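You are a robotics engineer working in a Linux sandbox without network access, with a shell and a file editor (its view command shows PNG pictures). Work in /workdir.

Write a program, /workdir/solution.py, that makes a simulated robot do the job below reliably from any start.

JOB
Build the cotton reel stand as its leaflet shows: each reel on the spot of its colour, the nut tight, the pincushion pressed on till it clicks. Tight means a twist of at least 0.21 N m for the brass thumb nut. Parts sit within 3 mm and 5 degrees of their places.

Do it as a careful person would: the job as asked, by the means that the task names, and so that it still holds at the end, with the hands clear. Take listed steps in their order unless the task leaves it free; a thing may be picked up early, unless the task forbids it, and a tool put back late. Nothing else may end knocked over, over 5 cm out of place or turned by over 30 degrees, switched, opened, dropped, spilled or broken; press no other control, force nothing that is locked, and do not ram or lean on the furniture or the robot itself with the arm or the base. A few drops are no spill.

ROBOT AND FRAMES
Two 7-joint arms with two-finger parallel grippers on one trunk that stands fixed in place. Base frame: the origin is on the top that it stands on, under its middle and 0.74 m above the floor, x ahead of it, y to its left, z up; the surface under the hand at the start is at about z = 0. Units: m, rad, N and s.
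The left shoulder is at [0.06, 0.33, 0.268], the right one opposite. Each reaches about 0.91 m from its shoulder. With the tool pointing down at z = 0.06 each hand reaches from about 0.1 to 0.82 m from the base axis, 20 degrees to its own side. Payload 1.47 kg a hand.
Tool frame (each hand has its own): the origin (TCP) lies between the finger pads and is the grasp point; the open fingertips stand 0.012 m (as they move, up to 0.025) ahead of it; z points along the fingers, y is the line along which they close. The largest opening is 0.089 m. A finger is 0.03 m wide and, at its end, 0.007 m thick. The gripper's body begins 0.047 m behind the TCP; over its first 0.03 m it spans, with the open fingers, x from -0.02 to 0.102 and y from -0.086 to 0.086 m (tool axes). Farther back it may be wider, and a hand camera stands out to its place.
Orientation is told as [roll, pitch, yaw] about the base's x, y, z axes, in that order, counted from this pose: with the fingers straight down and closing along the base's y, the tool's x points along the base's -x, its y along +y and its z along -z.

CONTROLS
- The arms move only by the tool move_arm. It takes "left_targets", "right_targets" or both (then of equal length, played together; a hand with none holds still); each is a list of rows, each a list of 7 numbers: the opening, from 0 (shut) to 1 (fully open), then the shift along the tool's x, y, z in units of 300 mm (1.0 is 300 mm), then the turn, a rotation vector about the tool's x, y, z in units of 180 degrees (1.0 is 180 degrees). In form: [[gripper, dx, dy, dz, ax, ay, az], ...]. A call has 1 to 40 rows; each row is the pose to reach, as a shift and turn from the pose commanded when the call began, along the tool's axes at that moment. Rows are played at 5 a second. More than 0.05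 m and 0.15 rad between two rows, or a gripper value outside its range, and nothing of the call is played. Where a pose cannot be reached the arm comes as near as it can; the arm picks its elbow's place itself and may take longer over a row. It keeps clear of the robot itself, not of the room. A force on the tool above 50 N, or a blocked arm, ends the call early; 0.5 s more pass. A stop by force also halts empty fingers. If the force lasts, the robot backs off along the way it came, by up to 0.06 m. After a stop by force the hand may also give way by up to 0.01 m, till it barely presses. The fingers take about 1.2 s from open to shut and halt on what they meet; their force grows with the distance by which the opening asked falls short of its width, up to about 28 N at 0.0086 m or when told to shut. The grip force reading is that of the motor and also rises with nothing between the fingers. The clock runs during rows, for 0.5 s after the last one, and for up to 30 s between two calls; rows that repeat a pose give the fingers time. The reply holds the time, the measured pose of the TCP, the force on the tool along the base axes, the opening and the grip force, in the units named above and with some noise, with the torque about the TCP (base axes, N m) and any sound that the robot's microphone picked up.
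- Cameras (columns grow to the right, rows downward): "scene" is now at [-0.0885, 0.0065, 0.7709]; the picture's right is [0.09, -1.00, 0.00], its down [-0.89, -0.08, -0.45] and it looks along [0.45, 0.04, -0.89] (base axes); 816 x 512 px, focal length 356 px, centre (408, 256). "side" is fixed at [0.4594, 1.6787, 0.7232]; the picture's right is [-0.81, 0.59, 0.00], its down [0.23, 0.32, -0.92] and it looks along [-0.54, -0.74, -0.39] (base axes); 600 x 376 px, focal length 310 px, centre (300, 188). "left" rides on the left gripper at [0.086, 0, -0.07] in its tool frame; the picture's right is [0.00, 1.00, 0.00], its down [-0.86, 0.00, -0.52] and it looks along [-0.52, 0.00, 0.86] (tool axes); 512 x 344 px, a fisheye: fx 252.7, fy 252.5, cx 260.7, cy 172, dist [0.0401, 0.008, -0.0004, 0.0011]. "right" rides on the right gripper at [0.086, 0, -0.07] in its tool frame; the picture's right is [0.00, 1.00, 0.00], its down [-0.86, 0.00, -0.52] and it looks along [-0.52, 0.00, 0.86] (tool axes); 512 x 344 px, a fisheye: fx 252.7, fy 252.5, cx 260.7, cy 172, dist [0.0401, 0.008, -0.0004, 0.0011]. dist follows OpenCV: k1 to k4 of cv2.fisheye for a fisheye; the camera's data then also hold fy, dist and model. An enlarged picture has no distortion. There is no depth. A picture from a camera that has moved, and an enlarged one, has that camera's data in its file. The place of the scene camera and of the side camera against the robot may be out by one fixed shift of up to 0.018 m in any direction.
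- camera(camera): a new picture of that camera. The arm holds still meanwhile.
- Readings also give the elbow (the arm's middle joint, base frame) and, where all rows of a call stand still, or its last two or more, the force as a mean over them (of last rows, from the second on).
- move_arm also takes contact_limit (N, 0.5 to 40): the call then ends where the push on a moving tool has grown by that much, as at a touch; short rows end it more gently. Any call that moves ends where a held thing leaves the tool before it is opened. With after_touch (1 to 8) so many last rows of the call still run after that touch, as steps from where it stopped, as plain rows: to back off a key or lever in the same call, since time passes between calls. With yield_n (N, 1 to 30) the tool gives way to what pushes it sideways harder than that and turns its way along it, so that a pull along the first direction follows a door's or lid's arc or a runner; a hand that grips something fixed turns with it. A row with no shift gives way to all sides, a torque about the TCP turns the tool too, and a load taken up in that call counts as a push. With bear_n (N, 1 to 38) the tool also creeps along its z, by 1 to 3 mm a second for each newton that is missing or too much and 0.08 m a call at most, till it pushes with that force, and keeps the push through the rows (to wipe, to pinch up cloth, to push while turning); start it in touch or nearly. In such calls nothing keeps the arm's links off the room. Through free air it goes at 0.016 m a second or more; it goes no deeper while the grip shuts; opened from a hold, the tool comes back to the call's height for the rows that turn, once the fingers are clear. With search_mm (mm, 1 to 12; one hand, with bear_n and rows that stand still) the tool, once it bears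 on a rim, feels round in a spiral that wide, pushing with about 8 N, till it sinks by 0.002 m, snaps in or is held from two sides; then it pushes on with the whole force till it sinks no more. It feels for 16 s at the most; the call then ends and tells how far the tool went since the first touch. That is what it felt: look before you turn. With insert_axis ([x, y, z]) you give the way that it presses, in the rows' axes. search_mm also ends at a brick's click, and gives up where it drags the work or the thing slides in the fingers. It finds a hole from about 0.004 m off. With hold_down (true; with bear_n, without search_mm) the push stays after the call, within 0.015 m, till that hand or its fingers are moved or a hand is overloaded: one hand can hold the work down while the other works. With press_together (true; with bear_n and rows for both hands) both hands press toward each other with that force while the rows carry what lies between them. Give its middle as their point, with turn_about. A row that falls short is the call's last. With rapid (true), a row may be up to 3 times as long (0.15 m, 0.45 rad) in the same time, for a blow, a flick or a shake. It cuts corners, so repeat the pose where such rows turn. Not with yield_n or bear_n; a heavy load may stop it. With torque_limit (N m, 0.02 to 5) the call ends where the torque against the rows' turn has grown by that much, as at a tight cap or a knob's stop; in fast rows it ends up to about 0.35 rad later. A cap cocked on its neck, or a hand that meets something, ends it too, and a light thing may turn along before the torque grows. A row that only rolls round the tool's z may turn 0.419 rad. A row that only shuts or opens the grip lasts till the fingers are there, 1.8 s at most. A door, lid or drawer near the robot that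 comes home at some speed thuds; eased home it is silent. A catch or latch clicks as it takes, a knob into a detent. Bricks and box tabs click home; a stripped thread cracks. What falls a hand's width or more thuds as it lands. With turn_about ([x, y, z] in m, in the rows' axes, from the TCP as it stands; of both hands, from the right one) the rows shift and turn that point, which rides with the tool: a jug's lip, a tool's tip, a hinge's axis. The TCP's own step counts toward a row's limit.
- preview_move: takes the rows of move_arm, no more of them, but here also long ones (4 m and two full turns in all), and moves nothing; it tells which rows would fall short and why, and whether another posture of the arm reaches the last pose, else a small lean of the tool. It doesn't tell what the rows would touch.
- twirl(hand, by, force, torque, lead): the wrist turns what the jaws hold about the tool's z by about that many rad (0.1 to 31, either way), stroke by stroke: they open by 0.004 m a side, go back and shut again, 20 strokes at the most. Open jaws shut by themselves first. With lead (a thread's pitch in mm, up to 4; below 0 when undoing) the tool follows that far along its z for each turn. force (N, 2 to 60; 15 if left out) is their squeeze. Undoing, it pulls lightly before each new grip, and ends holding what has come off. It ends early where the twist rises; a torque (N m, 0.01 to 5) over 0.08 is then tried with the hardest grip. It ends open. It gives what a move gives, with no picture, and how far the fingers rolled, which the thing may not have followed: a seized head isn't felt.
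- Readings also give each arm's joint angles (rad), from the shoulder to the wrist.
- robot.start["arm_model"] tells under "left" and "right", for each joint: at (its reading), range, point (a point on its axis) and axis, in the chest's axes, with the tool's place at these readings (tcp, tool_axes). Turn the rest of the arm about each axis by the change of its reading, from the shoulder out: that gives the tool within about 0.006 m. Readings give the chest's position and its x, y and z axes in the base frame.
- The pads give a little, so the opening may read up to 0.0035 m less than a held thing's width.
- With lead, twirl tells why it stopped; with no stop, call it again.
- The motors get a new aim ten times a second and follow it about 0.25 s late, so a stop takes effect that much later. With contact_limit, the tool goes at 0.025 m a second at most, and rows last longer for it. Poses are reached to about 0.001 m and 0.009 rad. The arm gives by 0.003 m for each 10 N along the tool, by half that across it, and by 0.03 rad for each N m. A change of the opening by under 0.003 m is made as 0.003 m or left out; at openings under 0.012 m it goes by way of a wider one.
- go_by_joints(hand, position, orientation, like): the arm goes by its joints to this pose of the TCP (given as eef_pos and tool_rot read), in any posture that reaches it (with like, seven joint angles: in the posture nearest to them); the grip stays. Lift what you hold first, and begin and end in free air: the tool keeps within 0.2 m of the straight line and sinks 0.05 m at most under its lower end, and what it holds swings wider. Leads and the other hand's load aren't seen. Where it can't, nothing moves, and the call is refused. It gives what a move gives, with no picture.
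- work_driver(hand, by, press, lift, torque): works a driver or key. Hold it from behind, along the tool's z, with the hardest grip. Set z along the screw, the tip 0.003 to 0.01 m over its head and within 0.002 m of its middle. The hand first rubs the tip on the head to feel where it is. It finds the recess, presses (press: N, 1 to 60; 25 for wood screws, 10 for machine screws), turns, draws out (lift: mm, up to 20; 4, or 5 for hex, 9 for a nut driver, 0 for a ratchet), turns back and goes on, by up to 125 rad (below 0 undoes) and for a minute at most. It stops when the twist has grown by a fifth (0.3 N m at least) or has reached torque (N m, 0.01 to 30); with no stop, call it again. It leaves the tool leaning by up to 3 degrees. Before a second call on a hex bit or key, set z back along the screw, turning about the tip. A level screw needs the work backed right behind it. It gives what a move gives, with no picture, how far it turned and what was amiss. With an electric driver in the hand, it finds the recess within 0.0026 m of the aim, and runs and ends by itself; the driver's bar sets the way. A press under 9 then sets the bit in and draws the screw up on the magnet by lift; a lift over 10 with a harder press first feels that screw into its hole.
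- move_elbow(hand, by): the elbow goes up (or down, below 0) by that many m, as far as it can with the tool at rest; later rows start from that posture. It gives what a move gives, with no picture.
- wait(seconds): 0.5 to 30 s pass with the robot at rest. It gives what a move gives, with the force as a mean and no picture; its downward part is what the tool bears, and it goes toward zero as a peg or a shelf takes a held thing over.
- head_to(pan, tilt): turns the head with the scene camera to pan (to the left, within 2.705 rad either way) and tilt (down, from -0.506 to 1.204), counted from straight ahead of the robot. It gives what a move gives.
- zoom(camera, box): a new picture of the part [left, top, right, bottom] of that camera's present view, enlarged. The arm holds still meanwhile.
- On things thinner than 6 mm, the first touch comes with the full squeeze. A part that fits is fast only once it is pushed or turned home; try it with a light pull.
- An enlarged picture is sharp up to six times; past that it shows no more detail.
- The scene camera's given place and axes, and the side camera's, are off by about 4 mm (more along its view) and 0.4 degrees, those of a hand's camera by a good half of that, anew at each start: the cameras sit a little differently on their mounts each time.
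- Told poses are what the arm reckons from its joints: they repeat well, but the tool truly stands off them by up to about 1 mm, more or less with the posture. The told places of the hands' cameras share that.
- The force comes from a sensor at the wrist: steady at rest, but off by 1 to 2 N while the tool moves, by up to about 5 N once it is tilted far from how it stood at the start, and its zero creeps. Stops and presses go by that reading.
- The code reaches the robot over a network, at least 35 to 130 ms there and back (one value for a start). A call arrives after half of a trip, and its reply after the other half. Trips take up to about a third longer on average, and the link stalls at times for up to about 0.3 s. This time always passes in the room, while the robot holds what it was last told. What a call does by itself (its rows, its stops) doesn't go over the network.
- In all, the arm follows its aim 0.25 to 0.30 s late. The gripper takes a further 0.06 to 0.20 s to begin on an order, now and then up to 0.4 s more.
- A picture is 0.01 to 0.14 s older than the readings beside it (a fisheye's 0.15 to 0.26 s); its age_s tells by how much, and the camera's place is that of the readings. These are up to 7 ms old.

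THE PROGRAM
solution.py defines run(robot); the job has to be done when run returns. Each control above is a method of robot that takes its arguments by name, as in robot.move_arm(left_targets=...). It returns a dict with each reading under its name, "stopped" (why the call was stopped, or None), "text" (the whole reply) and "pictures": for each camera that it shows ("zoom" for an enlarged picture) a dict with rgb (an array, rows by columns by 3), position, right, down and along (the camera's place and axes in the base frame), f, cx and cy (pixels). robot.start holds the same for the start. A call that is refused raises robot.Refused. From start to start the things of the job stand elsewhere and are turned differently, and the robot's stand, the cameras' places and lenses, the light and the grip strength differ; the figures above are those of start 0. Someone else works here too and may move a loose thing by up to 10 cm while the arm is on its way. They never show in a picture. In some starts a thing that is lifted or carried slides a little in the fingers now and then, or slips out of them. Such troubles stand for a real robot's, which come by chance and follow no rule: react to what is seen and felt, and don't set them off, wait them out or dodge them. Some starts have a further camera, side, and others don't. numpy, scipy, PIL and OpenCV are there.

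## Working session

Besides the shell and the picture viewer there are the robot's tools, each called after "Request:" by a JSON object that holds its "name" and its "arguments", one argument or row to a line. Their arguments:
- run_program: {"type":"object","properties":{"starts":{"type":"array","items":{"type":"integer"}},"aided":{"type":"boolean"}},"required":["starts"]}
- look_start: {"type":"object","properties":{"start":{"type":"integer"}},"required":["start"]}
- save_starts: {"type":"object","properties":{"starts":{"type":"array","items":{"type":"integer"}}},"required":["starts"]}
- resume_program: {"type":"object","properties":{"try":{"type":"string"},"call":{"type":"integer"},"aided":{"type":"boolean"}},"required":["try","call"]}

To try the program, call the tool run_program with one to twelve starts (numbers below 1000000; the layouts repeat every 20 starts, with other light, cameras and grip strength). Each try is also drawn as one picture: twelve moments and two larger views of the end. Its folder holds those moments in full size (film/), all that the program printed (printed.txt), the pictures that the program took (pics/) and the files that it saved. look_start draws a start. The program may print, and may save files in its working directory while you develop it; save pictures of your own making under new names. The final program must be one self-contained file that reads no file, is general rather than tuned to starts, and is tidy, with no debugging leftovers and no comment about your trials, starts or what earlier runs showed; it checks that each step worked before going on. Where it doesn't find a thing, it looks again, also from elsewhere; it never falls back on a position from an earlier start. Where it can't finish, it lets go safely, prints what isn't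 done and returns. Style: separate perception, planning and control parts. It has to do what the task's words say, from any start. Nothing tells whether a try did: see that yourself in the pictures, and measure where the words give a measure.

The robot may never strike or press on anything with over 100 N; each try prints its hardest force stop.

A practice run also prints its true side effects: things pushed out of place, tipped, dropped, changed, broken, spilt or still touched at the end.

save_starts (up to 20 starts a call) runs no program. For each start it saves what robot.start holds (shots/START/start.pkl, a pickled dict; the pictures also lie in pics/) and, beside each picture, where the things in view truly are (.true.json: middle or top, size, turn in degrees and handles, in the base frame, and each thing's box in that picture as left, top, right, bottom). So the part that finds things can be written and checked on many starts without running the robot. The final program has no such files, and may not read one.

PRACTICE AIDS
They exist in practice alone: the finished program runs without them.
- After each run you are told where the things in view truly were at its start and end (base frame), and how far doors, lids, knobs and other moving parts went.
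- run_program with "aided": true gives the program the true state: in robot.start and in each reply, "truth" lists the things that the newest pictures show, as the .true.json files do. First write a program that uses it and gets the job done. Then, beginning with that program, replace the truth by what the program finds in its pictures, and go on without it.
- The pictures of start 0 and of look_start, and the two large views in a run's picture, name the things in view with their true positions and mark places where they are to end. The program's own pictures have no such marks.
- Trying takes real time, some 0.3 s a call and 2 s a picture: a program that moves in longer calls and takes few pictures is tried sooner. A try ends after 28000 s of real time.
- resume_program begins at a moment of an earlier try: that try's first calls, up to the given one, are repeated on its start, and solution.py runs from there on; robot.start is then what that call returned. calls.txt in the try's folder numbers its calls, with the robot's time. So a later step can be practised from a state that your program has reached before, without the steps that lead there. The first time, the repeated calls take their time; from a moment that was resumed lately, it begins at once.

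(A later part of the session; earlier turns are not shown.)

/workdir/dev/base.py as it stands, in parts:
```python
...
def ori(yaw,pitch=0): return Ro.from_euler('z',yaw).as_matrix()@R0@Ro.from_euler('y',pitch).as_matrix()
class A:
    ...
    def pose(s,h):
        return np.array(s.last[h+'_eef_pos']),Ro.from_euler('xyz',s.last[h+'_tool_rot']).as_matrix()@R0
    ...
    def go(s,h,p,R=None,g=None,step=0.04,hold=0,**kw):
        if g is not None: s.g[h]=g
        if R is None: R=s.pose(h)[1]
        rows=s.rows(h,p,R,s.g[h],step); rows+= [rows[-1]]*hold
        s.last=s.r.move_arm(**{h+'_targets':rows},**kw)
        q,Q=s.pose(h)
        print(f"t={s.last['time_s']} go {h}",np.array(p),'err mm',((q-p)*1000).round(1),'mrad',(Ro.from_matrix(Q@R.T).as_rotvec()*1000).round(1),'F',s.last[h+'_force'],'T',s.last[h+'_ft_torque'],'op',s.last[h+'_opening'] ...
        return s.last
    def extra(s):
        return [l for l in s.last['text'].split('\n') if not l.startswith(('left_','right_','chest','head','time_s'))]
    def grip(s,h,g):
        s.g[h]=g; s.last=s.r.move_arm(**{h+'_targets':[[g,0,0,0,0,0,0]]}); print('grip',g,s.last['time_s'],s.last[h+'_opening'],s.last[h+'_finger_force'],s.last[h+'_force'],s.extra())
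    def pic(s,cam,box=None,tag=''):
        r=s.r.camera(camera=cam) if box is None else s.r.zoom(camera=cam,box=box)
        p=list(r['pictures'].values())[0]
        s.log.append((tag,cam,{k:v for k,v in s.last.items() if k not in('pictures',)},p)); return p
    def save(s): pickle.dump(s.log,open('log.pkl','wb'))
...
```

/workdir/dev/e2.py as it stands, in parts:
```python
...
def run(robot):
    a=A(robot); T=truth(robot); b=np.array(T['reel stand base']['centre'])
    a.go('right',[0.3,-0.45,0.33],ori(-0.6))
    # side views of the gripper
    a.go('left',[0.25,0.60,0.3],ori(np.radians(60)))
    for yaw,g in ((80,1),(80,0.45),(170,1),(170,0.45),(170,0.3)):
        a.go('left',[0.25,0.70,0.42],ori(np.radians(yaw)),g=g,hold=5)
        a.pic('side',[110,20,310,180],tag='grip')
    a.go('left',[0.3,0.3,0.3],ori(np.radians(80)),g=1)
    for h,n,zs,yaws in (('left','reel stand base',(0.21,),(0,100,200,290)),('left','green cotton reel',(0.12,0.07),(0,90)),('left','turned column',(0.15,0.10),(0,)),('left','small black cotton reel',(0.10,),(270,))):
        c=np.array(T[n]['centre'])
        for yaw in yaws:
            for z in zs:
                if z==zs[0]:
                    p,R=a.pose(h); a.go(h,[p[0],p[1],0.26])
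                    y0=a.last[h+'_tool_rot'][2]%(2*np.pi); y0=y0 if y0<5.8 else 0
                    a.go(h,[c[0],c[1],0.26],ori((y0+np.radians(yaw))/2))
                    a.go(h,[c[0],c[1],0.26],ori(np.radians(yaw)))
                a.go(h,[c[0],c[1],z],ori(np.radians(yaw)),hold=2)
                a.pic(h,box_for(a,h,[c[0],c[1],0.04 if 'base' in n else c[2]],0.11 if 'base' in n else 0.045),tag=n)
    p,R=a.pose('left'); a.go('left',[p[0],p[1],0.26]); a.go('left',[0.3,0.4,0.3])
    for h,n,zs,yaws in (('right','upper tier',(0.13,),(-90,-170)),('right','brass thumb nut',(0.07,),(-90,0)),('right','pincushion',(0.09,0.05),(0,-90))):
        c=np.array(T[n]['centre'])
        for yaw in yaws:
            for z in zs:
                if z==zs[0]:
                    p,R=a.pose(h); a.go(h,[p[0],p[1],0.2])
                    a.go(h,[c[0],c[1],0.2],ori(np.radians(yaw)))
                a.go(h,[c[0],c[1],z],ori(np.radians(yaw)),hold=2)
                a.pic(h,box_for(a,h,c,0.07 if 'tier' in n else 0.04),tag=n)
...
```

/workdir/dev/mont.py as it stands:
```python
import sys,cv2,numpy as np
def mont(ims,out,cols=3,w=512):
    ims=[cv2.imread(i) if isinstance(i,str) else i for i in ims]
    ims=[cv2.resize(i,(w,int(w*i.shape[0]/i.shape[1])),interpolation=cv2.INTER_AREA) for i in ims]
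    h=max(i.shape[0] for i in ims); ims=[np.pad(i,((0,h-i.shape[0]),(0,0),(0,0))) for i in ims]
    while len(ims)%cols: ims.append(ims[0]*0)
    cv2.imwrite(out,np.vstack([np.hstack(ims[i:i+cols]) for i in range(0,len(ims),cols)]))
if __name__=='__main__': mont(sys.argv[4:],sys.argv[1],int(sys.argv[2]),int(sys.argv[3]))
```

View /workdir/runs/004_start0/film.png

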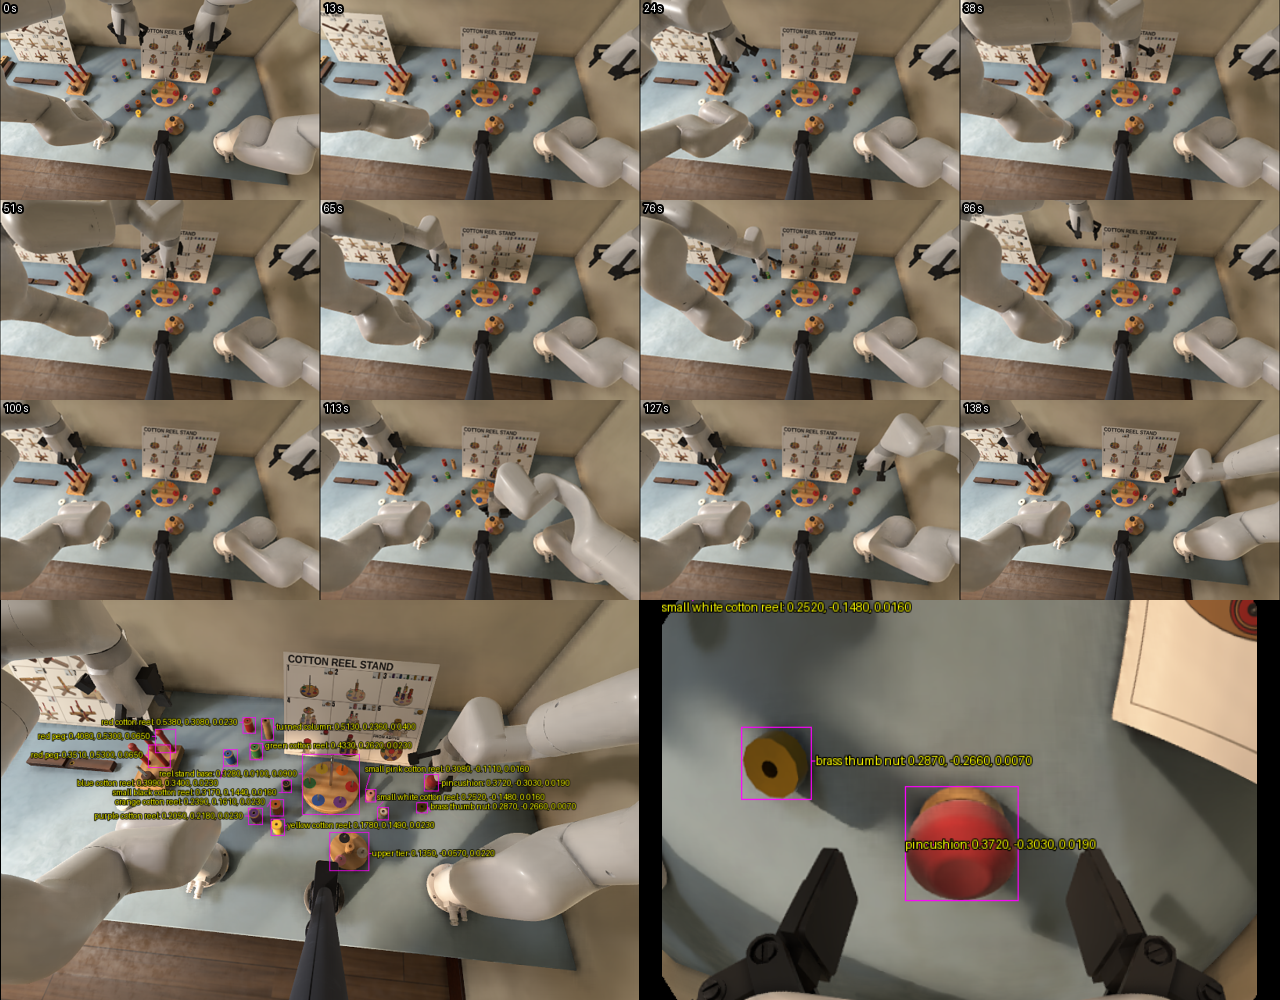

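```bash
cd /workdir
cat > dev/vis0.py <<'EOF'
import numpy as np, cv2, pickle
from scipy.spatial.transform import Rotation as Ro
from scipy.optimize import least_squares
np.set_printoptions(precision=4,suppress=True,linewidth=200)
class View:
    def __init__(s,p):
        s.rgb=p['rgb']; s.pos=np.array(p['position'],float)
        s.axes=Ro.from_matrix(np.column_stack([p['right'],p['down'],p['along']])).as_matrix()
        s.f=np.array([p['f'],p.get('fy',p['f'])]); s.c=np.array([p['cx'],p['cy']])-0.5; s.dist=p.get('dist')
        s.log=cv2.GaussianBlur(np.log(s.rgb.astype(np.float32)+12),(0,0),0.8)
    def project(s,P,fix=np.zeros(6)):
        v=(P-s.pos)@s.axes
        v=(v-fix[:3])@Ro.from_rotvec(fix[3:]).as_matrix()
        if s.dist is None: return v[...,:2]/v[...,2:]*s.f+s.c
        r=np.hypot(v[...,0],v[...,1])+1e-12; th=np.arctan2(r,v[...,2]); k=s.dist; t2=th*th
        td=th*(1+t2*(k[0]+t2*(k[1]+t2*(k[2]+t2*k[3]))))
        return v[...,:2]*(td/r)[...,None]*s.f+s.c
    def plane(s,uv,z):
        d=np.append((np.array(uv)-s.c)/s.f,1)@s.axes.T
        return s.pos+d*(z-s.pos[2])/d[2]
def circle(c,r,n=48):
    a=np.arange(n)*2*np.pi/n; u=np.c_[np.cos(a),np.sin(a),0*a]
    return np.array(c)+r*u,u
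def edges(v,P,N,reach,fix=np.zeros(6)):
    uv=v.project(P,fix); T=np.cross([0,0,1],N); t=v.project(P+1e-4*T,fix)-uv; t/=np.linalg.norm(t,axis=1)[:,None]; n=t[:,::-1]*[1,-1]
    s=np.arange(-reach-1,reach+1.01,0.5); g=(uv[:,None]+s[None,:,None]*n[:,None]).astype(np.float32)
    c=cv2.remap(v.log,g[...,0],g[...,1],cv2.INTER_LINEAR,borderMode=cv2.BORDER_REPLICATE)
    d=c[:,2:]-c[:,:-2]; m=np.linalg.norm(d-0.6*d.mean(2,keepdims=True),axis=2)
    k=m[:,1:-1].argmax(1)+1; i=np.arange(len(k)); a,b,cc=m[i,k-1],m[i,k],m[i,k+1]
    o=s[k+1]+0.5*np.clip(0.5*(a-cc)/(a-2*b+cc-1e-9),-1,1)
    return uv+o[:,None]*n,n,b
EOF
cat > dev/g1.py <<'EOF'
from vis0 import *
L=[l for r in ('003','004') for l in pickle.load(open(f'../runs/{r}_start0/log.pkl','rb'))]
V=[View(p) for t,c,r,p in L if t=='reel stand base' or (t=='base' and 'dist' not in p)]
def model(x):
    P=[];N=[]
    for k in range(6):
        a=x[2]+k*np.pi/3; p,u=circle([x[0]+x[4]*np.cos(a),x[1]+x[4]*np.sin(a),x[3]],x[5]); P.append(p);N.append(u)
    return np.vstack(P),np.vstack(N)
x=np.r_[0.328,0.01,-np.pi/2,0.018,0.066,0.018,np.zeros(6),np.zeros(3*len(V))]
for reach in (14,10,6,3,2,2):
    P,N=model(x); E=[edges(v,P+x[12+3*i:15+3*i],N,reach,x[6:12]) for i,v in enumerate(V)]
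    def res(x):
        P,N=model(x)
        return np.concatenate([((v.project(P+x[12+3*i:15+3*i],x[6:12])-e[0])*e[1]).sum(1) for i,(v,e) in enumerate(zip(V,E))]+[x[6:9]/0.003,x[9:12]/0.005,x[12:]/0.0004*0.5,[(x[3]-0.018)/0.002]])
    r=least_squares(res,x,loss='cauchy',f_scale=max(0.4,reach/6),x_scale=0.001); x=r.x
    print(reach,x[:6],x[6:12]*1000,np.median(abs(r.fun)))
print(x[12:].reshape(-1,3)*1000)
np.save('fixL.npy',x[6:12])
EOF
cd dev; python3 g1.py
```

```text
14 [ 0.3286  0.0093 -1.5692  0.0187  0.0652  0.0195] [ 1.5558 -0.801   1.4483  1.5617  3.5806  1.0631] 0.2556230614884293
10 [ 0.3286  0.0093 -1.5698  0.019   0.065   0.0195] [ 1.6225 -1.3012  1.8416  0.0018  3.3305  1.3086] 0.17068241909592308
6 [ 0.3286  0.0093 -1.5697  0.0191  0.0649  0.0195] [ 1.7641 -1.7728  2.2497 -1.3637  2.8896  1.0058] 0.1563981497814922
3 [ 0.3286  0.0093 -1.5692  0.0244  0.0642  0.0193] [ 1.6687  0.0494  0.455  -2.0794  3.2866  0.5865] 0.14517640321885825
2 [ 0.3286  0.0093 -1.5691  0.0249  0.0642  0.0192] [ 1.7156  0.1888  0.3732 -2.1359  3.1626  0.4349] 0.14634385763118546
2 [ 0.3286  0.0093 -1.569   0.025   0.0641  0.0192] [ 1.7094  0.1716  0.3568 -2.2705  3.176   0.4364] 0.1425593622841037
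[[-0.1038 -0.126   0.0214]
 [ 0.1244 -0.0357 -0.203 ]
 [-0.0223  0.0066 -0.1453]
 [-0.0407  0.0404  0.0266]
 [-0.0033 -0.0319  0.0879]
 [ 0.1046  0.1049  0.1113]
 [-0.0848 -0.0466  0.0876]
 [ 0.0402  0.022  -0.2402]
 [-0.0034  0.0608  0.1502]]
```

```bash
cd /workdir/dev; cat > g2.py <<'EOF'
from vis0 import *
L=[l for r in ('003','004') for l in pickle.load(open(f'../runs/{r}_start0/log.pkl','rb'))]
V=[(t,View(p)) for t,c,r,p in L if t in('reel stand base','green cotton reel','turned column','small black cotton reel') or (t=='base' and 'dist' not in p)]
names='bx by byaw bz ring spot gx gy glabel ghole gin cx cy chole kx ky klabel khole kin'.split()
x=np.r_[0.3286,0.0093,-np.pi/2,0.02,0.065,0.0195, .4335,.262,.0125,.0038,.005, .513,.236,.0045, .317,.144,.010,.0038,.005,np.zeros(6),np.zeros(3*len(V))]
n=len(names); x[n:n+6]=[.0017,-.0012,.0018,-.002,.003,.0005]
def model(t,x):
    C=[]
    if 'base' in t:
        for k in range(6):
            a=x[2]+k*np.pi/3; C.append(([x[0]+x[4]*np.cos(a),x[1]+x[4]*np.sin(a),x[3]],x[5]))
    elif 'green' in t: C=[([x[6],x[7],0.045],r) for r in x[8:10]]
    elif 'column' in t: C=[([x[11],x[12],0.08],x[13])]
    else: C=[([x[14],x[15],0.032],r) for r in x[16:18]]
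    q=[circle(*c) for c in C]
    return np.vstack([a for a,b in q]),np.vstack([b for a,b in q])
for reach in (14,10,6,3,2,2):
    o=lambda x,i:x[n+6+3*i:n+9+3*i]
    E=[edges(v,model(t,x)[0]+o(x,i),model(t,x)[1],reach,x[n:n+6]) for i,(t,v) in enumerate(V)]
    def res(x):
        return np.concatenate([((v.project(model(t,x)[0]+o(x,i),x[n:n+6])-e[0])*e[1]).sum(1) for i,((t,v),e) in enumerate(zip(V,E))]+[x[n:n+3]/0.003,x[n+3:n+6]/0.005,x[n+6:]/0.0002*0.5])
    r=least_squares(res,x,loss='soft_l1',f_scale=max(0.4,reach/6),x_scale=0.001); x=r.x
print(dict(zip(names,x[:n].round(5))),x[n:n+6]*1000,np.median(abs(r.fun)))
print((x[n+6:].reshape(-1,3)*1000).round(1).tolist())
fix=x[n:n+6]; np.save('fixL.npy',fix)
# rectified side profile pictures: vertical plane through the axis facing the camera
from mont import mont
def section(v,c,w,z0,z1,fix,px=0.0002):
    d=np.array([c[0],c[1],0])-v.pos; d[2]=0; d/=np.linalg.norm(d); s=np.cross(d,[0,0,1])
    X,Z=np.meshgrid(np.arange(-w,w,px),np.arange(z1,z0,-px)); P=np.array([c[0],c[1],0])+X[...,None]*s+Z[...,None]*[0,0,1]
    g=v.project(P,fix).astype(np.float32); im=cv2.remap(v.rgb,g[...,0],g[...,1],cv2.INTER_CUBIC)[...,::-1].copy()
    for z in np.arange(np.ceil(z0*100)/100,z1,0.01):
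        y=int((z1-z)/px); cv2.line(im,(0,y),(12,y),(255,255,255),1); cv2.putText(im,'%d'%round(z*1000),(14,y+4),0,0.4,(255,255,255),1)
    return im
def top(v,c,w,z,fix,n=400):
    X,Y=np.meshgrid(np.linspace(-w,w,n),np.linspace(w,-w,n)); P=np.stack([X+c[0],Y+c[1],0*X+z],-1)
    g=v.project(P,fix).astype(np.float32); return cv2.remap(v.rgb,g[...,0],g[...,1],cv2.INTER_CUBIC)[...,::-1].copy()
B=[v for t,v in V if t=='reel stand base']
ims=[top([v for t,v in V if 'green' in t][0],x[6:8],0.02,0.045,fix),top([v for t,v in V if 'column' in t][0],x[11:13],0.02,0.08,fix),top(V[-1][1],x[14:16],0.02,0.032,fix),top(B[0],x[:2],0.1,x[3],fix)]
a=x[2]+np.pi/3
ims+=[section(B[0],x[:2],0.02,0.145,0.185,fix,0.0001),section(B[0],x[:2]+x[4]*np.array([np.cos(a),np.sin(a)]),0.03,0.01,0.07,fix,0.00015),section([v for t,v in V if 'green' in t][1],x[6:8],0.03,-0.005,0.055,fix,0.00015),section([v for t,v in V if 'column' in t][1],x[11:13],0.05,-0.01,0.09,fix,0.00025)]
mont(ims,'../pics/a.png',4,400)
EOF
python3 g2.py
```

```text
{'bx': np.float64(0.32862), 'by': np.float64(0.00929), 'byaw': np.float64(-1.56955), 'bz': np.float64(0.02626), 'ring': np.float64(0.06404), 'spot': np.float64(0.01921), 'gx': np.float64(0.43334), 'gy': np.float64(0.26154), 'glabel': np.float64(0.01286), 'ghole': np.float64(0.00384), 'gin': np.float64(-329.81184), 'cx': np.float64(0.51337), 'cy': np.float64(0.23532), 'chole': np.float64(0.00421), 'kx': np.float64(0.31824), 'ky': np.float64(0.1438), 'klabel': np.float64(0.00988), 'khole': np.float64(0.00391), 'kin': np.float64(17.14617)} [ 1.7637  0.8728 -0.1927 -1.7353  2.8887  0.8376] 0.15643612137322066
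[[-0.1, -0.1, 0.0], [0.1, -0.1, -0.1], [-0.0, 0.0, -0.2], [0.0, 0.0, 0.2], [-0.0, -0.0, 0.1], [0.1, 0.1, 0.0], [-0.1, -0.0, 0.0], [0.0, 0.0, -0.2], [0.0, 0.0, 0.0], [-0.1, -0.1, -0.1], [0.1, 0.1, -0.0], [-0.0, -0.0, 0.0], [0.0, -0.0, 0.3], [0.0, -0.0, 0.1], [-0.0, 0.0, -0.1], [0.0, -0.0, -0.0]]
```

View /workdir/pics/a.png

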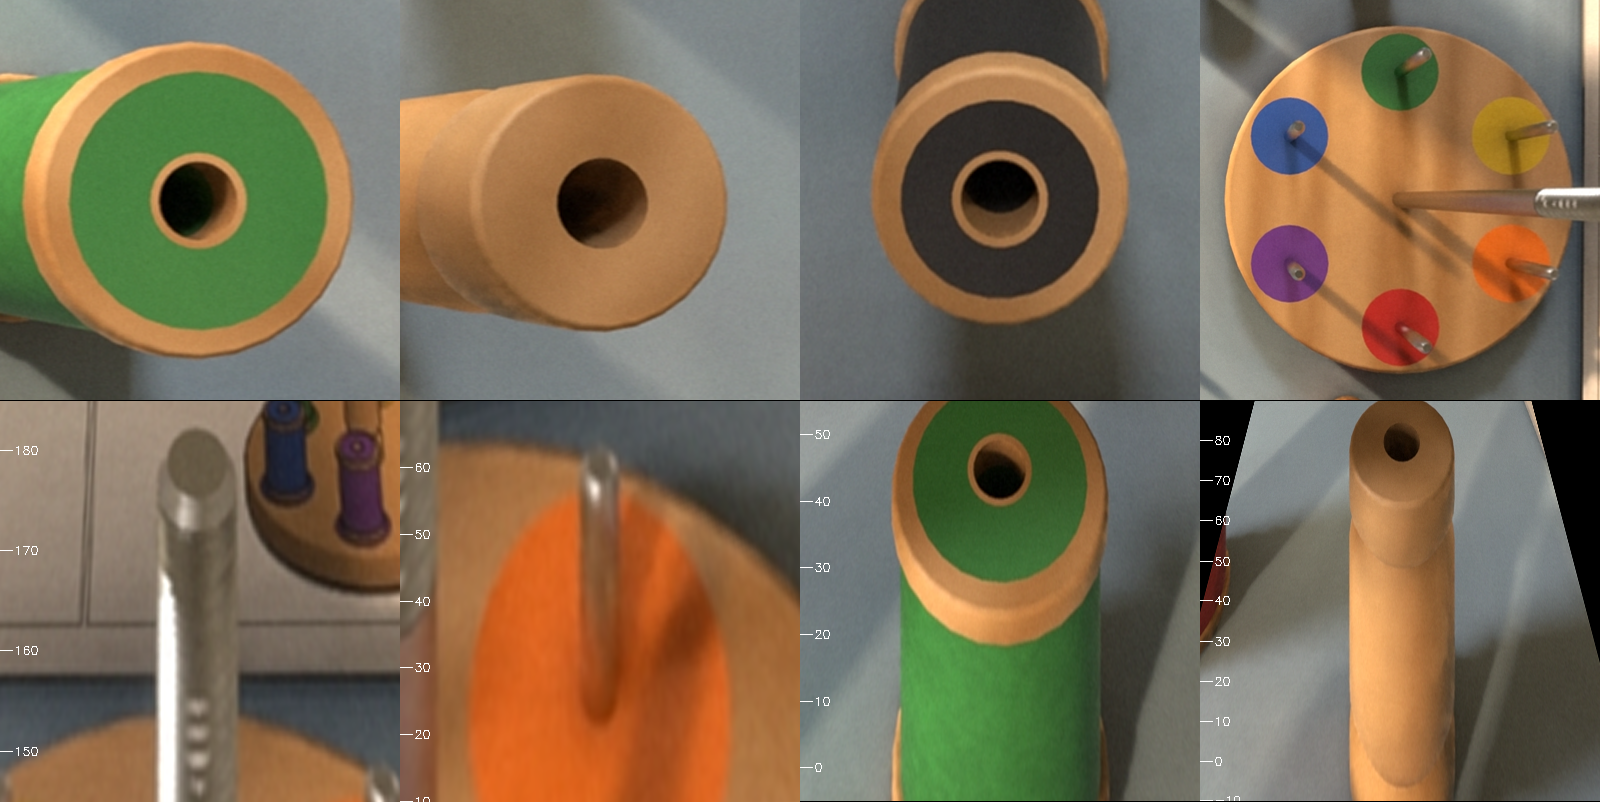

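```bash
cd /workdir/dev; cat >> vis0.py <<'EOF'
def section(v,c,w,z0,z1,fix,px=0.0002):
    d=np.array([c[0],c[1],0])-v.pos; d[2]=0; d/=np.linalg.norm(d); s=np.cross(d,[0,0,1])
    X,Z=np.meshgrid(np.arange(-w,w,px),np.arange(z1,z0,-px)); P=np.array([c[0],c[1],0])+X[...,None]*s+Z[...,None]*[0,0,1]
    g=v.project(P,fix).astype(np.float32); im=cv2.remap(v.rgb,g[...,0],g[...,1],cv2.INTER_CUBIC)[...,::-1].copy()
    for z in np.arange(np.ceil(z0*100)/100,z1,0.01):
        y=int((z1-z)/px); cv2.line(im,(0,y),(12,y),(255,255,255),1); cv2.putText(im,'%d'%round(z*1000),(14,y+4),0,0.4,(255,255,255),1)
    return im
def top(v,c,w,z,fix,n=400):
    X,Y=np.meshgrid(np.linspace(-w,w,n),np.linspace(w,-w,n)); P=np.stack([X+c[0],Y+c[1],0*X+z],-1)
    g=v.project(P,fix).astype(np.float32); return cv2.remap(v.rgb,g[...,0],g[...,1],cv2.INTER_CUBIC)[...,::-1].copy()
EOF
cat > g3.py <<'EOF'
from vis0 import *
from mont import mont
L=pickle.load(open(f'../runs/004_start0/log.pkl','rb'))
V=[(t,View(p)) for t,c,r,p in L if t in('upper tier','brass thumb nut')]
V=[V[0],V[1],V[2],V[3]]
names='tx ty tyaw tz ring spot hole rim nx ny nhole'.split()
x=np.r_[0.135,-0.057,np.radians(-126+30),0.008,0.036,0.016,.0045,.054, .287,-.266,.004,np.zeros(6)]
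n=len(names)
def model(t,x,stage):
    C=[]
    if 'tier' in t:
        for k in range(3):
            a=x[2]+k*2*np.pi/3; C.append(([x[0]+x[4]*np.cos(a),x[1]+x[4]*np.sin(a),x[3]],x[5]))
        C+=[([x[0],x[1],0.044],x[6])]
        if stage: C+=[([x[0],x[1],x[3]],x[7])]
    else: C=[([x[8],x[9],0.014],x[10])]
    q=[circle(*c) for c in C]
    return np.vstack([a for a,b in q]),np.vstack([b for a,b in q])
for it,reach in enumerate((25,20,14,10,6,3,2,2)):
    E=[edges(v,*model(t,x,it>3),reach,x[n:n+6]) for i,(t,v) in enumerate(V)]
    def res(x):
        return np.concatenate([((v.project(model(t,x,it>3)[0],x[n:n+6])-e[0])*e[1]).sum(1) for i,((t,v),e) in enumerate(zip(V,E))]+[x[n:n+3]/0.001,x[n+3:n+6]/0.002,[(x[7]-.054)/.001]])
    r=least_squares(res,x,loss='soft_l1',f_scale=max(0.4,reach/6),x_scale=0.001); x=r.x
print(dict(zip(names,x[:n].round(5).tolist())),np.degrees(x[2]),x[n:n+6]*1000,np.median(abs(r.fun)))
fix=x[n:]
a=x[2]+2*np.pi/3*2
P=[View(p) for t,c,r,p in L if t=='pincushion']
ims=[top(V[0][1],x[:2],0.06,x[3],fix),top(V[0][1],x[:2],0.02,0.044,fix),section(V[1][1],x[:2]+x[4]*np.array([np.cos(a),np.sin(a)]),0.025,0.0,0.05,fix,0.000125),top(V[2][1],x[8:10],0.02,0.014,fix)]
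def draw(v,c,prof):
    im=v.rgb[...,::-1].copy()
    for r,z in prof:
        for u in v.project(circle([c[0],c[1],z],r,60)[0],fix): cv2.circle(im,(int(round(u[0])),int(round(u[1]))),1,(255,255,0),-1)
    return im
prof=[(.02,0),(.02,.013),(.024,.022),(.0215,.031),(.012,.038)]
ims+=[draw(v,(0.372,-0.303),prof) for v in P]
mont(ims,'../pics/a.png',4,400)
# gripper sections
G=[(r,View(p)) for t,c,r,p in L if t=='grip']
R0=np.diag([-1.,1,-1]); ims=[]
for (r,v),ax in zip(G[:4],(1,1,0,0)):
    R=Ro.from_euler('xyz',r['left_tool_rot']).as_matrix()@R0; p=np.array(r['left_eef_pos'])
    X,Z=np.meshgrid(np.arange(-.15,.15,.0006),np.arange(-.33,.05,.0006)); Q=p+X[...,None]*R[:,ax]+Z[...,None]*R[:,2]
    g=v.project(Q).astype(np.float32); im=cv2.remap(v.rgb,g[...,0],g[...,1],cv2.INTER_CUBIC)[...,::-1].copy()
    for z in np.arange(-.3,.05,.05): y=int((z+.33)/.0006); cv2.line(im,(0,y),(500,y),(0,255,255),1); cv2.putText(im,'%d'%round(z*1000),(2,y-3),0,0.4,(255,255,255),1)
    for z in np.arange(-.1,.11,.05): y=int((z+.15)/.0006); cv2.line(im,(y,0),(y,700),(0,255,255),1); cv2.putText(im,'%d'%round(z*1000),(y+2,12),0,0.4,(255,255,255),1)
    ims.append(im)
mont(ims[1:],'../pics/b.png',3,500)
EOF
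python3 g3.py
```

```text
{'tx': 0.13483, 'ty': -0.05771, 'tyaw': -1.67815, 'tz': 0.00785, 'ring': 0.03722, 'spot': 0.01553, 'hole': 0.00452, 'rim': 0.0539, 'nx': 0.28657, 'ny': -0.26685, 'nhole': 0.00427} -96.15079143665758 [ 1.6896  0.1338  2.5327 -3.2603 -0.308  -0.348 ] 0.1959769604753839
```

View /workdir/pics/a.png

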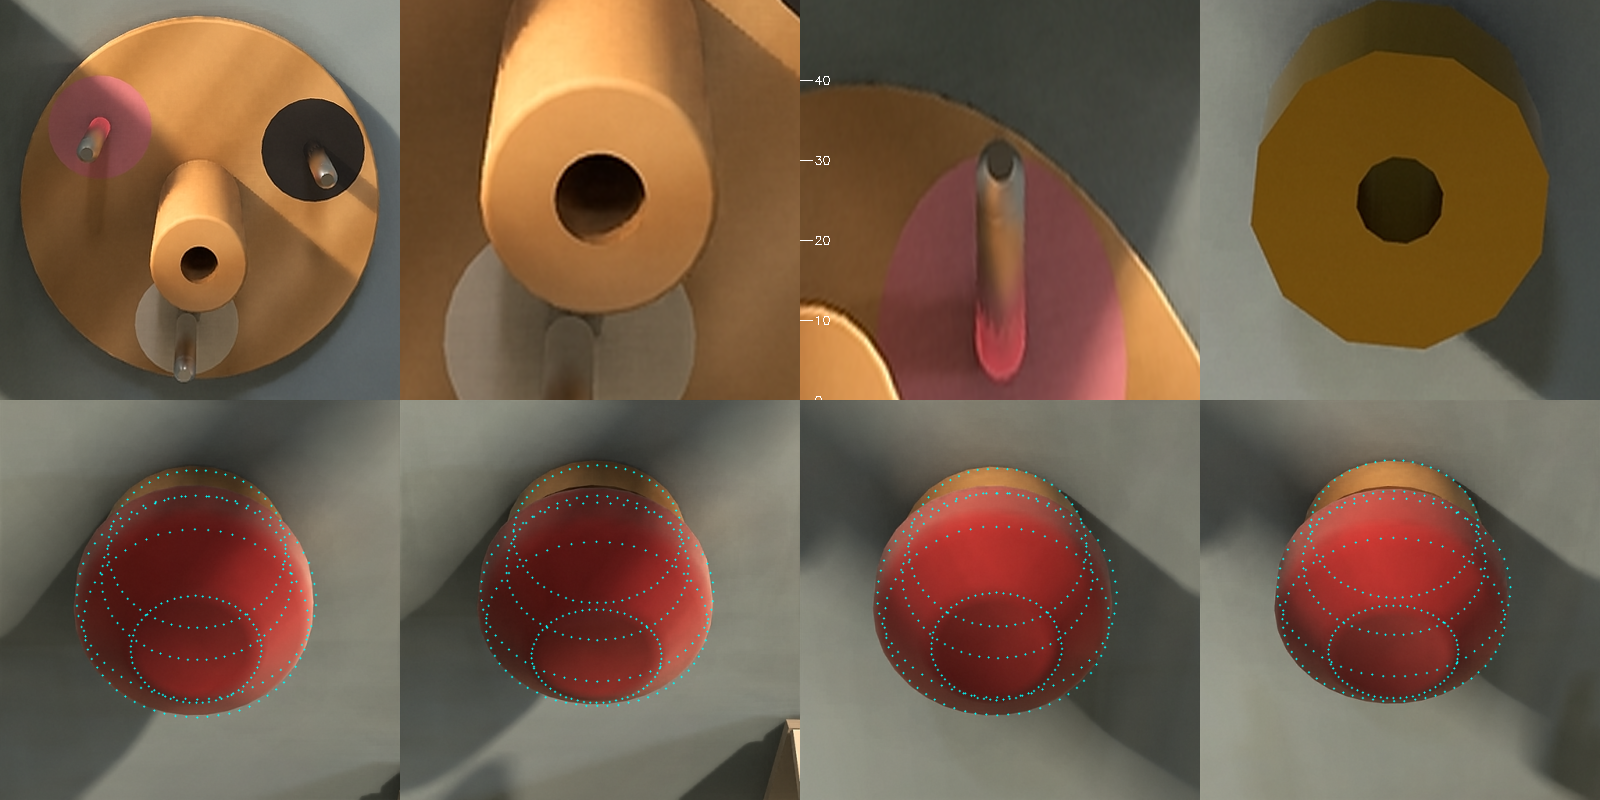

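View /workdir/pics/b.png

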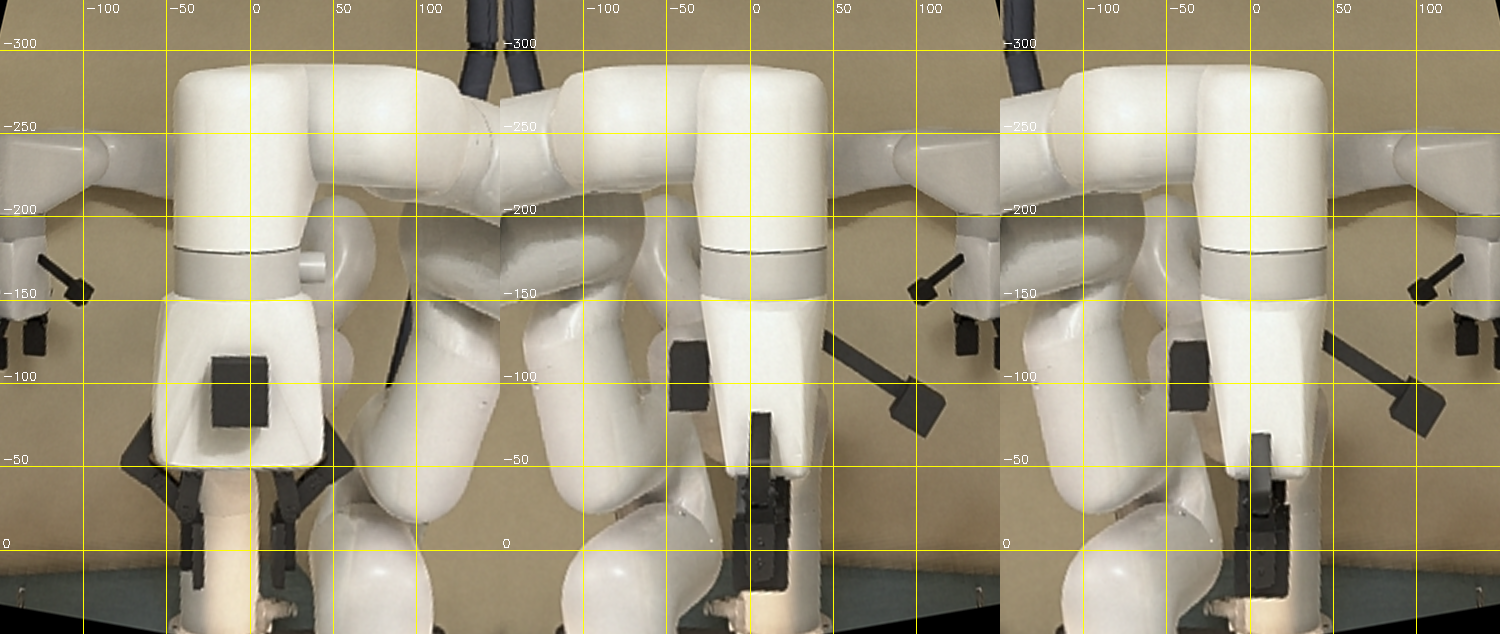

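```bash
cd /workdir/dev
cat > g4.py <<'EOF'
from vis0 import *
import re,json
st=pickle.load(open('../shots/0/start.pkl','rb')); v=View(st['pictures']['scene'])
print('corner',v.plane((650,145),0),'right near',v.plane((735,472),0),'far left',v.plane((220,118),0),'near left',v.plane((0,397),0))
print('leaflet bottom',v.plane((361,199),0),v.plane((526,213),0),'top',v.plane((358.5,70),0.265),v.plane((545,76),0.265))
z=json.load(open('../runs/002_start0/pics/003_zoom.json')); z['rgb']=np.zeros((4,4,3)); w=View(z)
print('leaflet bottom',w.plane((105,445),0),w.plane((631,490),0),'top',w.plane((97,28),0.265),w.plane((738,72),0.265))
print('base spots',[v.plane(u,0.026) for u in ((449,239),(395,234))])
for zz in (0.2,0.27,0.3,0.35): print('trunk front',zz,v.plane((404,334),zz),v.plane((431,336),zz))
print('arm base',v.plane((545,365),0),v.plane((438,380),0),v.plane((388,380),0))
R0=np.diag([-1.,1,-1])
def fk(m,q):
    R=np.eye(3); t=np.array([0,0,0.268]); pts=[];axs=[]
    for a,p,d in zip(np.array(m['axis']),np.array(m['point']),q-np.array(m['at'])):
        a=a/np.linalg.norm(a); pts.append(R@p+t); axs.append(R@a); Q=Ro.from_rotvec(a*d).as_matrix(); t=t+R@(p-Q@p); R=R@Q
    return R@m['tcp']+t,R@np.array(m['tool_axes']).T,np.array(pts),np.array(axs)
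for h in ('left','right'):
    p,R,pts,axs=fk(st['arm_model'][h],np.array([0,0,0,np.pi/2,0,np.pi/2,0])); print(h,p,R.T.ravel()); print(np.c_[pts,axs].round(4).tolist())
prev={h:np.array(st[h+'_joint angles']) for h in ('left','right')}
out=[]
for l in open('../runs/004_start0/printed.txt'):
    m=re.search(r'go (\w+) .* q (\[.*?\])',l)
    if not m: continue
    h=m[1]; q1=np.array(eval(m[2])); q=prev[h].copy(); M=st['arm_model'][h]
    p0,Ra,_,_=fk(M,q); p1,Rb,_,_=fk(M,q1); w=Ro.from_matrix(Rb@Ra.T).as_rotvec()
    for k in range(1,41):
        for it in range(2):
            p,R,pts,axs=fk(M,q); J=np.vstack([np.cross(axs,p-pts).T,axs.T])
            e=np.r_[p0+(p1-p0)*k/40-p,Ro.from_matrix(Ro.from_rotvec(w*k/40).as_matrix()@Ra@R.T).as_rotvec()]
            q=q+np.linalg.pinv(J)@e
    out.append((round(abs(q1-prev[h]).max(),2),round(abs(q-q1).max(),2))); prev[h]=q1
print([(float(a),float(b)) for a,b in out])
p,R,pts,axs=fk(st['arm_model']['right'],np.array([0.808, -0.935, -0.466, 2.78, -0.384, 1.272, -2.492])); print(p,pts[2:5],axs[2:5])
EOF
python3 g4.py
```

```text
corner [ 0.7214 -0.6219  0.    ] right near [-0.0921 -0.6045  0.    ] far left [ 0.7138  0.6496 -0.    ] near left [-0.0936  0.8336  0.    ]
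leaflet bottom [0.4569 0.18   0.    ] [ 0.4521 -0.2518  0.    ] top [0.607  0.1771 0.265 ] [ 0.6242 -0.2242  0.265 ]
leaflet bottom [0.4576 0.1827 0.    ] [ 0.4524 -0.2478  0.    ] top [0.6122 0.1799 0.265 ] [ 0.6067 -0.2499  0.265 ]
base spots [array([ 0.3416, -0.0543,  0.026 ]), array([0.3435, 0.0766, 0.026 ])]
trunk front 0.2 [0.0577 0.0256 0.2   ] [ 0.0585 -0.0181  0.2   ]
trunk front 0.27 [0.0398 0.0233 0.27  ] [ 0.0404 -0.0151  0.27  ]
trunk front 0.3 [0.0321 0.0223 0.3   ] [ 0.0327 -0.0138  0.3   ]
trunk front 0.35 [0.0193 0.0206 0.35  ] [ 0.0199 -0.0116  0.35  ]
arm base [ 0.0706 -0.2691  0.    ] [ 0.0201 -0.0467  0.    ] [0.0106 0.056  0.    ]
left [0.531  0.3299 0.3919] [ 1.     -0.0001  0.0002 -0.0001 -1.      0.0001  0.0002 -0.0001 -1.    ]
[[0.06, 0.33, 0.268, 0.0, 0.0, -1.0], [0.06, 0.33, 0.268, -0.0, 1.0, 0.0], [0.06, 0.33, 0.561, 0.0001, -0.0, -1.0], [0.1125, 0.33, 0.5611, 0.0, 1.0, 0.0001], [0.455, 0.33, 0.6386, -1.0, 0.0, -0.0001], [0.455, 0.33, 0.6386, 0.0001, 1.0, -0.0], [0.531, 0.3299, 0.5417, -0.0002, 0.0001, 1.0]]
right [ 0.5311 -0.3301  0.3917] [ 1.      0.     -0.0001  0.     -1.      0.0001 -0.0001 -0.0001 -1.    ]
[[0.06, -0.33, 0.268, 0.0, 0.0, 1.0], [0.06, -0.33, 0.268, -0.0, 1.0, 0.0], [0.06, -0.33, 0.561, 0.0001, -0.0, 1.0], [0.1126, -0.33, 0.561, -0.0, 1.0, 0.0], [0.4551, -0.33, 0.6385, 1.0, 0.0, -0.0001], [0.4551, -0.33, 0.6385, -0.0001, 1.0, -0.0001], [0.531, -0.33, 0.5415, -0.0001, -0.0001, -1.0]]
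[(0.59, 0.01), (0.6, 0.01), (0.63, 0.0), (0.01, 0.0), (1.45, 0.01), (0.0, 0.0), (0.01, 0.0), (0.85, 0.0), (0.11, 0.0), (0.67, 0.01), (0.68, 0.0), (0.15, 0.0), (0.15, 0.0), (0.87, 0.01), (0.85, 0.01), (0.16, 0.0), (0.15, 0.0), (0.87, 0.01), (0.85, 0.0), (0.15, 0.0), (0.15, 0.0), (0.78, 0.0), (0.75, 0.0), (0.16, 0.0), (0.15, 0.0), (3.06, 0.02), (2.38, 0.0), (0.45, 0.01), (0.18, 0.0), (0.63, 0.04), (0.74, 0.01), (0.74, 0.01), (0.44, 0.01), (0.17, 0.0), (0.61, 0.04), (0.86, 0.01), (0.78, 0.02), (0.31, 0.02), (0.13, 0.07), (0.44, 0.03), (2.72, 0.01), (2.11, 0.01), (0.56, 0.0), (0.56, 0.0), (0.57, 0.0), (0.35, 0.0), (1.78, 0.03), (0.27, 0.01), (0.26, 0.02), (1.19, 0.0), (0.24, 0.01), (0.24, 0.01), (1.76, 0.01), (0.56, 0.0), (0.55, 0.0), (1.32, 0.02), (0.01, 0.0), (0.01, 0.0), (0.26, 0.0), (0.44, 0.01), (0.19, 0.0), (0.63, 0.0), (1.39, 0.01), (0.42, 0.01), (0.18, 0.0)]
[ 0.289  -0.2669  0.1977] [[-0.1029 -0.5004  0.442 ]
 [-0.0666 -0.4966  0.4798]
 [ 0.2301 -0.312   0.4451]] [[-0.5559 -0.5817  0.5939]
 [-0.4615  0.8101  0.3615]
 [ 0.7645  0.5699 -0.3012]]
```

```bash
cd /workdir
sed -i 's/s.last\[.stopped.\],s.extra())/s.extra())/; s/,.q.,s.last\[h+._joint angles.\]//' dev/base.py
sed -i "s/not l.startswith(('left_','right_','chest','head','time_s'))/not l.startswith(('left_','right_','chest','head','time_s','left joints','right joints'))/" dev/base.py
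cat > dev/e3.py <<'EOF'
def up(a,h,z): p,R=a.pose(h); a.go(h,[p[0],p[1],z])
def pick(a,h,c,z,yaw,w,zt=0.26):
    a.go(h,[c[0],c[1],zt],ori(np.radians(yaw)),g=(w+0.02)/0.0888)
    a.go(h,[c[0],c[1],z+0.06],ori(np.radians(yaw)),hold=2)
    a.pic(h,[160,90,360,290],'pre')
    a.go(h,[c[0],c[1],z],ori(np.radians(yaw)),contact_limit=8,hold=2)
    a.grip(h,0); a.pic(h,[160,140,360,340],'grasp')
    up(a,h,zt); a.pic(h,[160,140,360,340],'held')
def place(a,h,c,zh,z,yaw,w,zt=0.26,rel=True):
    a.go(h,[c[0],c[1],zt],ori(np.radians(yaw)))
    a.go(h,[c[0],c[1],zh],ori(np.radians(yaw)),hold=2)
    a.pic(h,[110,30,410,330],'hover')
    a.go(h,[c[0],c[1],z-0.002],ori(np.radians(yaw)),contact_limit=5,hold=2)
    a.pic(h,[110,30,410,330],'down')
    if rel:
        a.grip(h,(w+0.012)/0.0888); up(a,h,zt)
def run(robot):
    a=A(robot); B=(0.32862,0.00929)
    a.go('right',[0.42,-0.33,0.33],ori(-0.6))
    for k in range(8):
        a.last=robot.move_arm(left_targets=[[1,0.0003/0.3,0,0,0,0,0]]*2); p=a.pic('left',[200,100,300,200],'step')
        print(a.last['left_eef_pos'],p['position'],a.last['left_tool_rot'],p['along'])
    pick(a,'left',(0.51337,0.23532),0.066,40,0.026,0.29)
    place(a,'left',B,0.179+0.066+0.02,0.026+0.066,40,0.026,0.29,rel=False) if False else None
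    a.go('left',[B[0],B[1],0.29],ori(np.radians(40)))
    a.go('left',[B[0],B[1],0.265],ori(np.radians(40)),hold=2); a.pic('left',[110,30,410,330],'hover')
    a.go('left',[B[0],B[1],0.15],ori(np.radians(40)),contact_limit=5,hold=2); a.pic('left',[110,30,410,330],'down')
    a.go('left',[B[0],B[1],0.09],ori(np.radians(40)),contact_limit=5,hold=2); a.pic('left',[110,30,410,330],'down')
    a.pic('scene',[370,150,480,280])
    a.grip('left',0.45); up(a,'left',0.29); a.pic('left',[110,30,410,330],'after')
    pick(a,'left',(0.43334,0.26154),0.035,60,0.032)
    place(a,'left',(B[0],B[1]+0.064),0.06+0.035+0.025,0.061,60,0.032)
    a.go('left',[0.35,0.35,0.3])
    a.go('right',[0.25,-0.12,0.3],ori(np.radians(-60)))
    pick(a,'right',(0.13483,-0.05771),0.047,-156,0.024)
    place(a,'right',B,0.179+0.047+0.02,0.106+0.047,-120,0.024)
    pick(a,'right',(0.28657,-0.26685),0.026,-90,0.03)
    place(a,'right',B,0.179+0.026+0.02,0.170+0.026,-90,0.03,rel=False)
    a.save(); print('done'+' '*1500)
EOF
cat dev/base.py dev/e3.py > solution.py
```

```text
(no output)
```

Request:
{"name": "run_program", "arguments": {
  "starts": [0]
}}

```text
start 0: the program ran to its end; ended at 102 s after 81 calls; force stops 0; side effects: reel nut is still touched; picture: runs/005_start0/film.png
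truly, at the start (base frame, m): reel stand base middle [0.328, 0.01, 0.09], turned -90.0 degrees; red cotton reel middle [0.538, 0.308, 0.023], turned 118.0 degrees; orange cotton reel middle [0.239, 0.161, 0.023], turned 82.0 degrees; yellow cotton reel middle [0.178, 0.149, 0.023], turned -92.0 degrees; green cotton reel middle [0.433, 0.262, 0.023], turned -12.0 degrees; blue cotton reel middle [0.399, 0.34, 0.023], turned 106.0 degrees; purple cotton reel middle [0.205, 0.218, 0.023], turned 113.0 degrees; small white cotton reel middle [0.252, -0.148, 0.016], turned 126.0 degrees; small black cotton reel middle [0.317, 0.144, 0.016], turned -45.0 degrees; small pink cotton reel middle [0.308, -0.111, 0.016], turned 3.0 degrees; turned column middle [0.513, 0.236, 0.04], turned 107.0 degrees; upper tier middle [0.135, -0.057, 0.022], turned -126.0 degrees; brass thumb nut middle [0.287, -0.266, 0.007], turned 40.0 degrees; pincushion middle [0.372, -0.303, 0.019], turned 131.0 degrees; reel stand leaflet middle [0.531, -0.035, 0.133], turned -90.0 degrees; red peg middle [0.408, 0.53, 0.065], turned 90.0 degrees
truly, at the end (base frame, m): reel stand base middle [0.328, 0.01, 0.09], turned -90.0 degrees; red cotton reel middle [0.538, 0.308, 0.023], turned 118.0 degrees; orange cotton reel middle [0.239, 0.161, 0.023], turned 82.0 degrees; yellow cotton reel middle [0.178, 0.149, 0.023], turned -92.0 degrees; green cotton reel middle [0.329, 0.073, 0.049], turned -7.0 degrees; blue cotton reel middle [0.399, 0.34, 0.023], turned 106.0 degrees; purple cotton reel middle [0.205, 0.218, 0.023], turned 113.0 degrees; small white cotton reel middle [0.252, -0.148, 0.016], turned 126.0 degrees; small black cotton reel middle [0.317, 0.144, 0.016], turned -45.0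 degrees; small pink cotton reel middle [0.308, -0.111, 0.016], turned 3.0 degrees; turned column middle [0.328, 0.011, 0.066], turned 111.0 degrees; upper tier middle [0.328, 0.011, 0.128], turned -98.0 degrees; brass thumb nut middle [0.328, 0.01, 0.175], turned 39.0 degrees; pincushion middle [0.372, -0.303, 0.019], turned 131.0 degrees; reel stand leaflet middle [0.531, -0.035, 0.133], turned -90.0 degrees; red peg middle [0.351, 0.53, 0.065], turned 90.0 degrees
] mrad [ 9.  -3.   1.8] F [0.3, 0.5, -0.3] T [-0.09, 0.02, -0.01] op 0.0496 0.1 []
t=87.1 go right [ 0.2866 -0.2668  0.086 ] err mm [-0.4 -1.6  1. ] mrad [-5.   4.  -1.2] F [0.2, 0.1, -0.1] T [-0.02, 0.01, -0.01] op 0.0496 0.1 []
t=90.8 go right [ 0.2866 -0.2668  0.026 ] err mm [0.2 0.  0. ] mrad [ 3.  -2.  -2.2] F [0.1, 0.3, -0.2] T [-0.06, 0.01, -0.01] op 0.0496 0.1 []
grip 0 92.3 0.0296 27.6 [0.1, 0.3, 0.0] []
t=94.3 go right [ 0.2869 -0.2668  0.26  ] err mm [ 0.1  1.1 -0.6] mrad [0. 2. 0.] F [0.3, 0.6, -0.9] T [-0.09, 0.04, -0.02] op 0.0296 27.9 []
t=97.3 go right [0.3286 0.0093 0.26  ] err mm [-0.3 -0.4  0.3] mrad [-1.  -0.   5.8] F [0.3, 0.1, -0.8] T [-0.03, 0.03, -0.02] op 0.0296 28.0 []
t=99.4 go right [0.3286 0.0093 0.225 ] err mm [-0.   0.5 -0.8] mrad [-3.   0.  -3.2] F [0.2, 0.2, -0.6] T [-0.04, 0.02, -0.01] op 0.0296 27.6 []
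t=101.8 go right [0.3286 0.0093 0.194 ] err mm [-0.   0.   0.1] mrad [-3.   0.  -3.2] F [0.4, 0.3, -0.6] T [-0.05, 0.05, -0.02] op 0.0296 27.9 []
done
```

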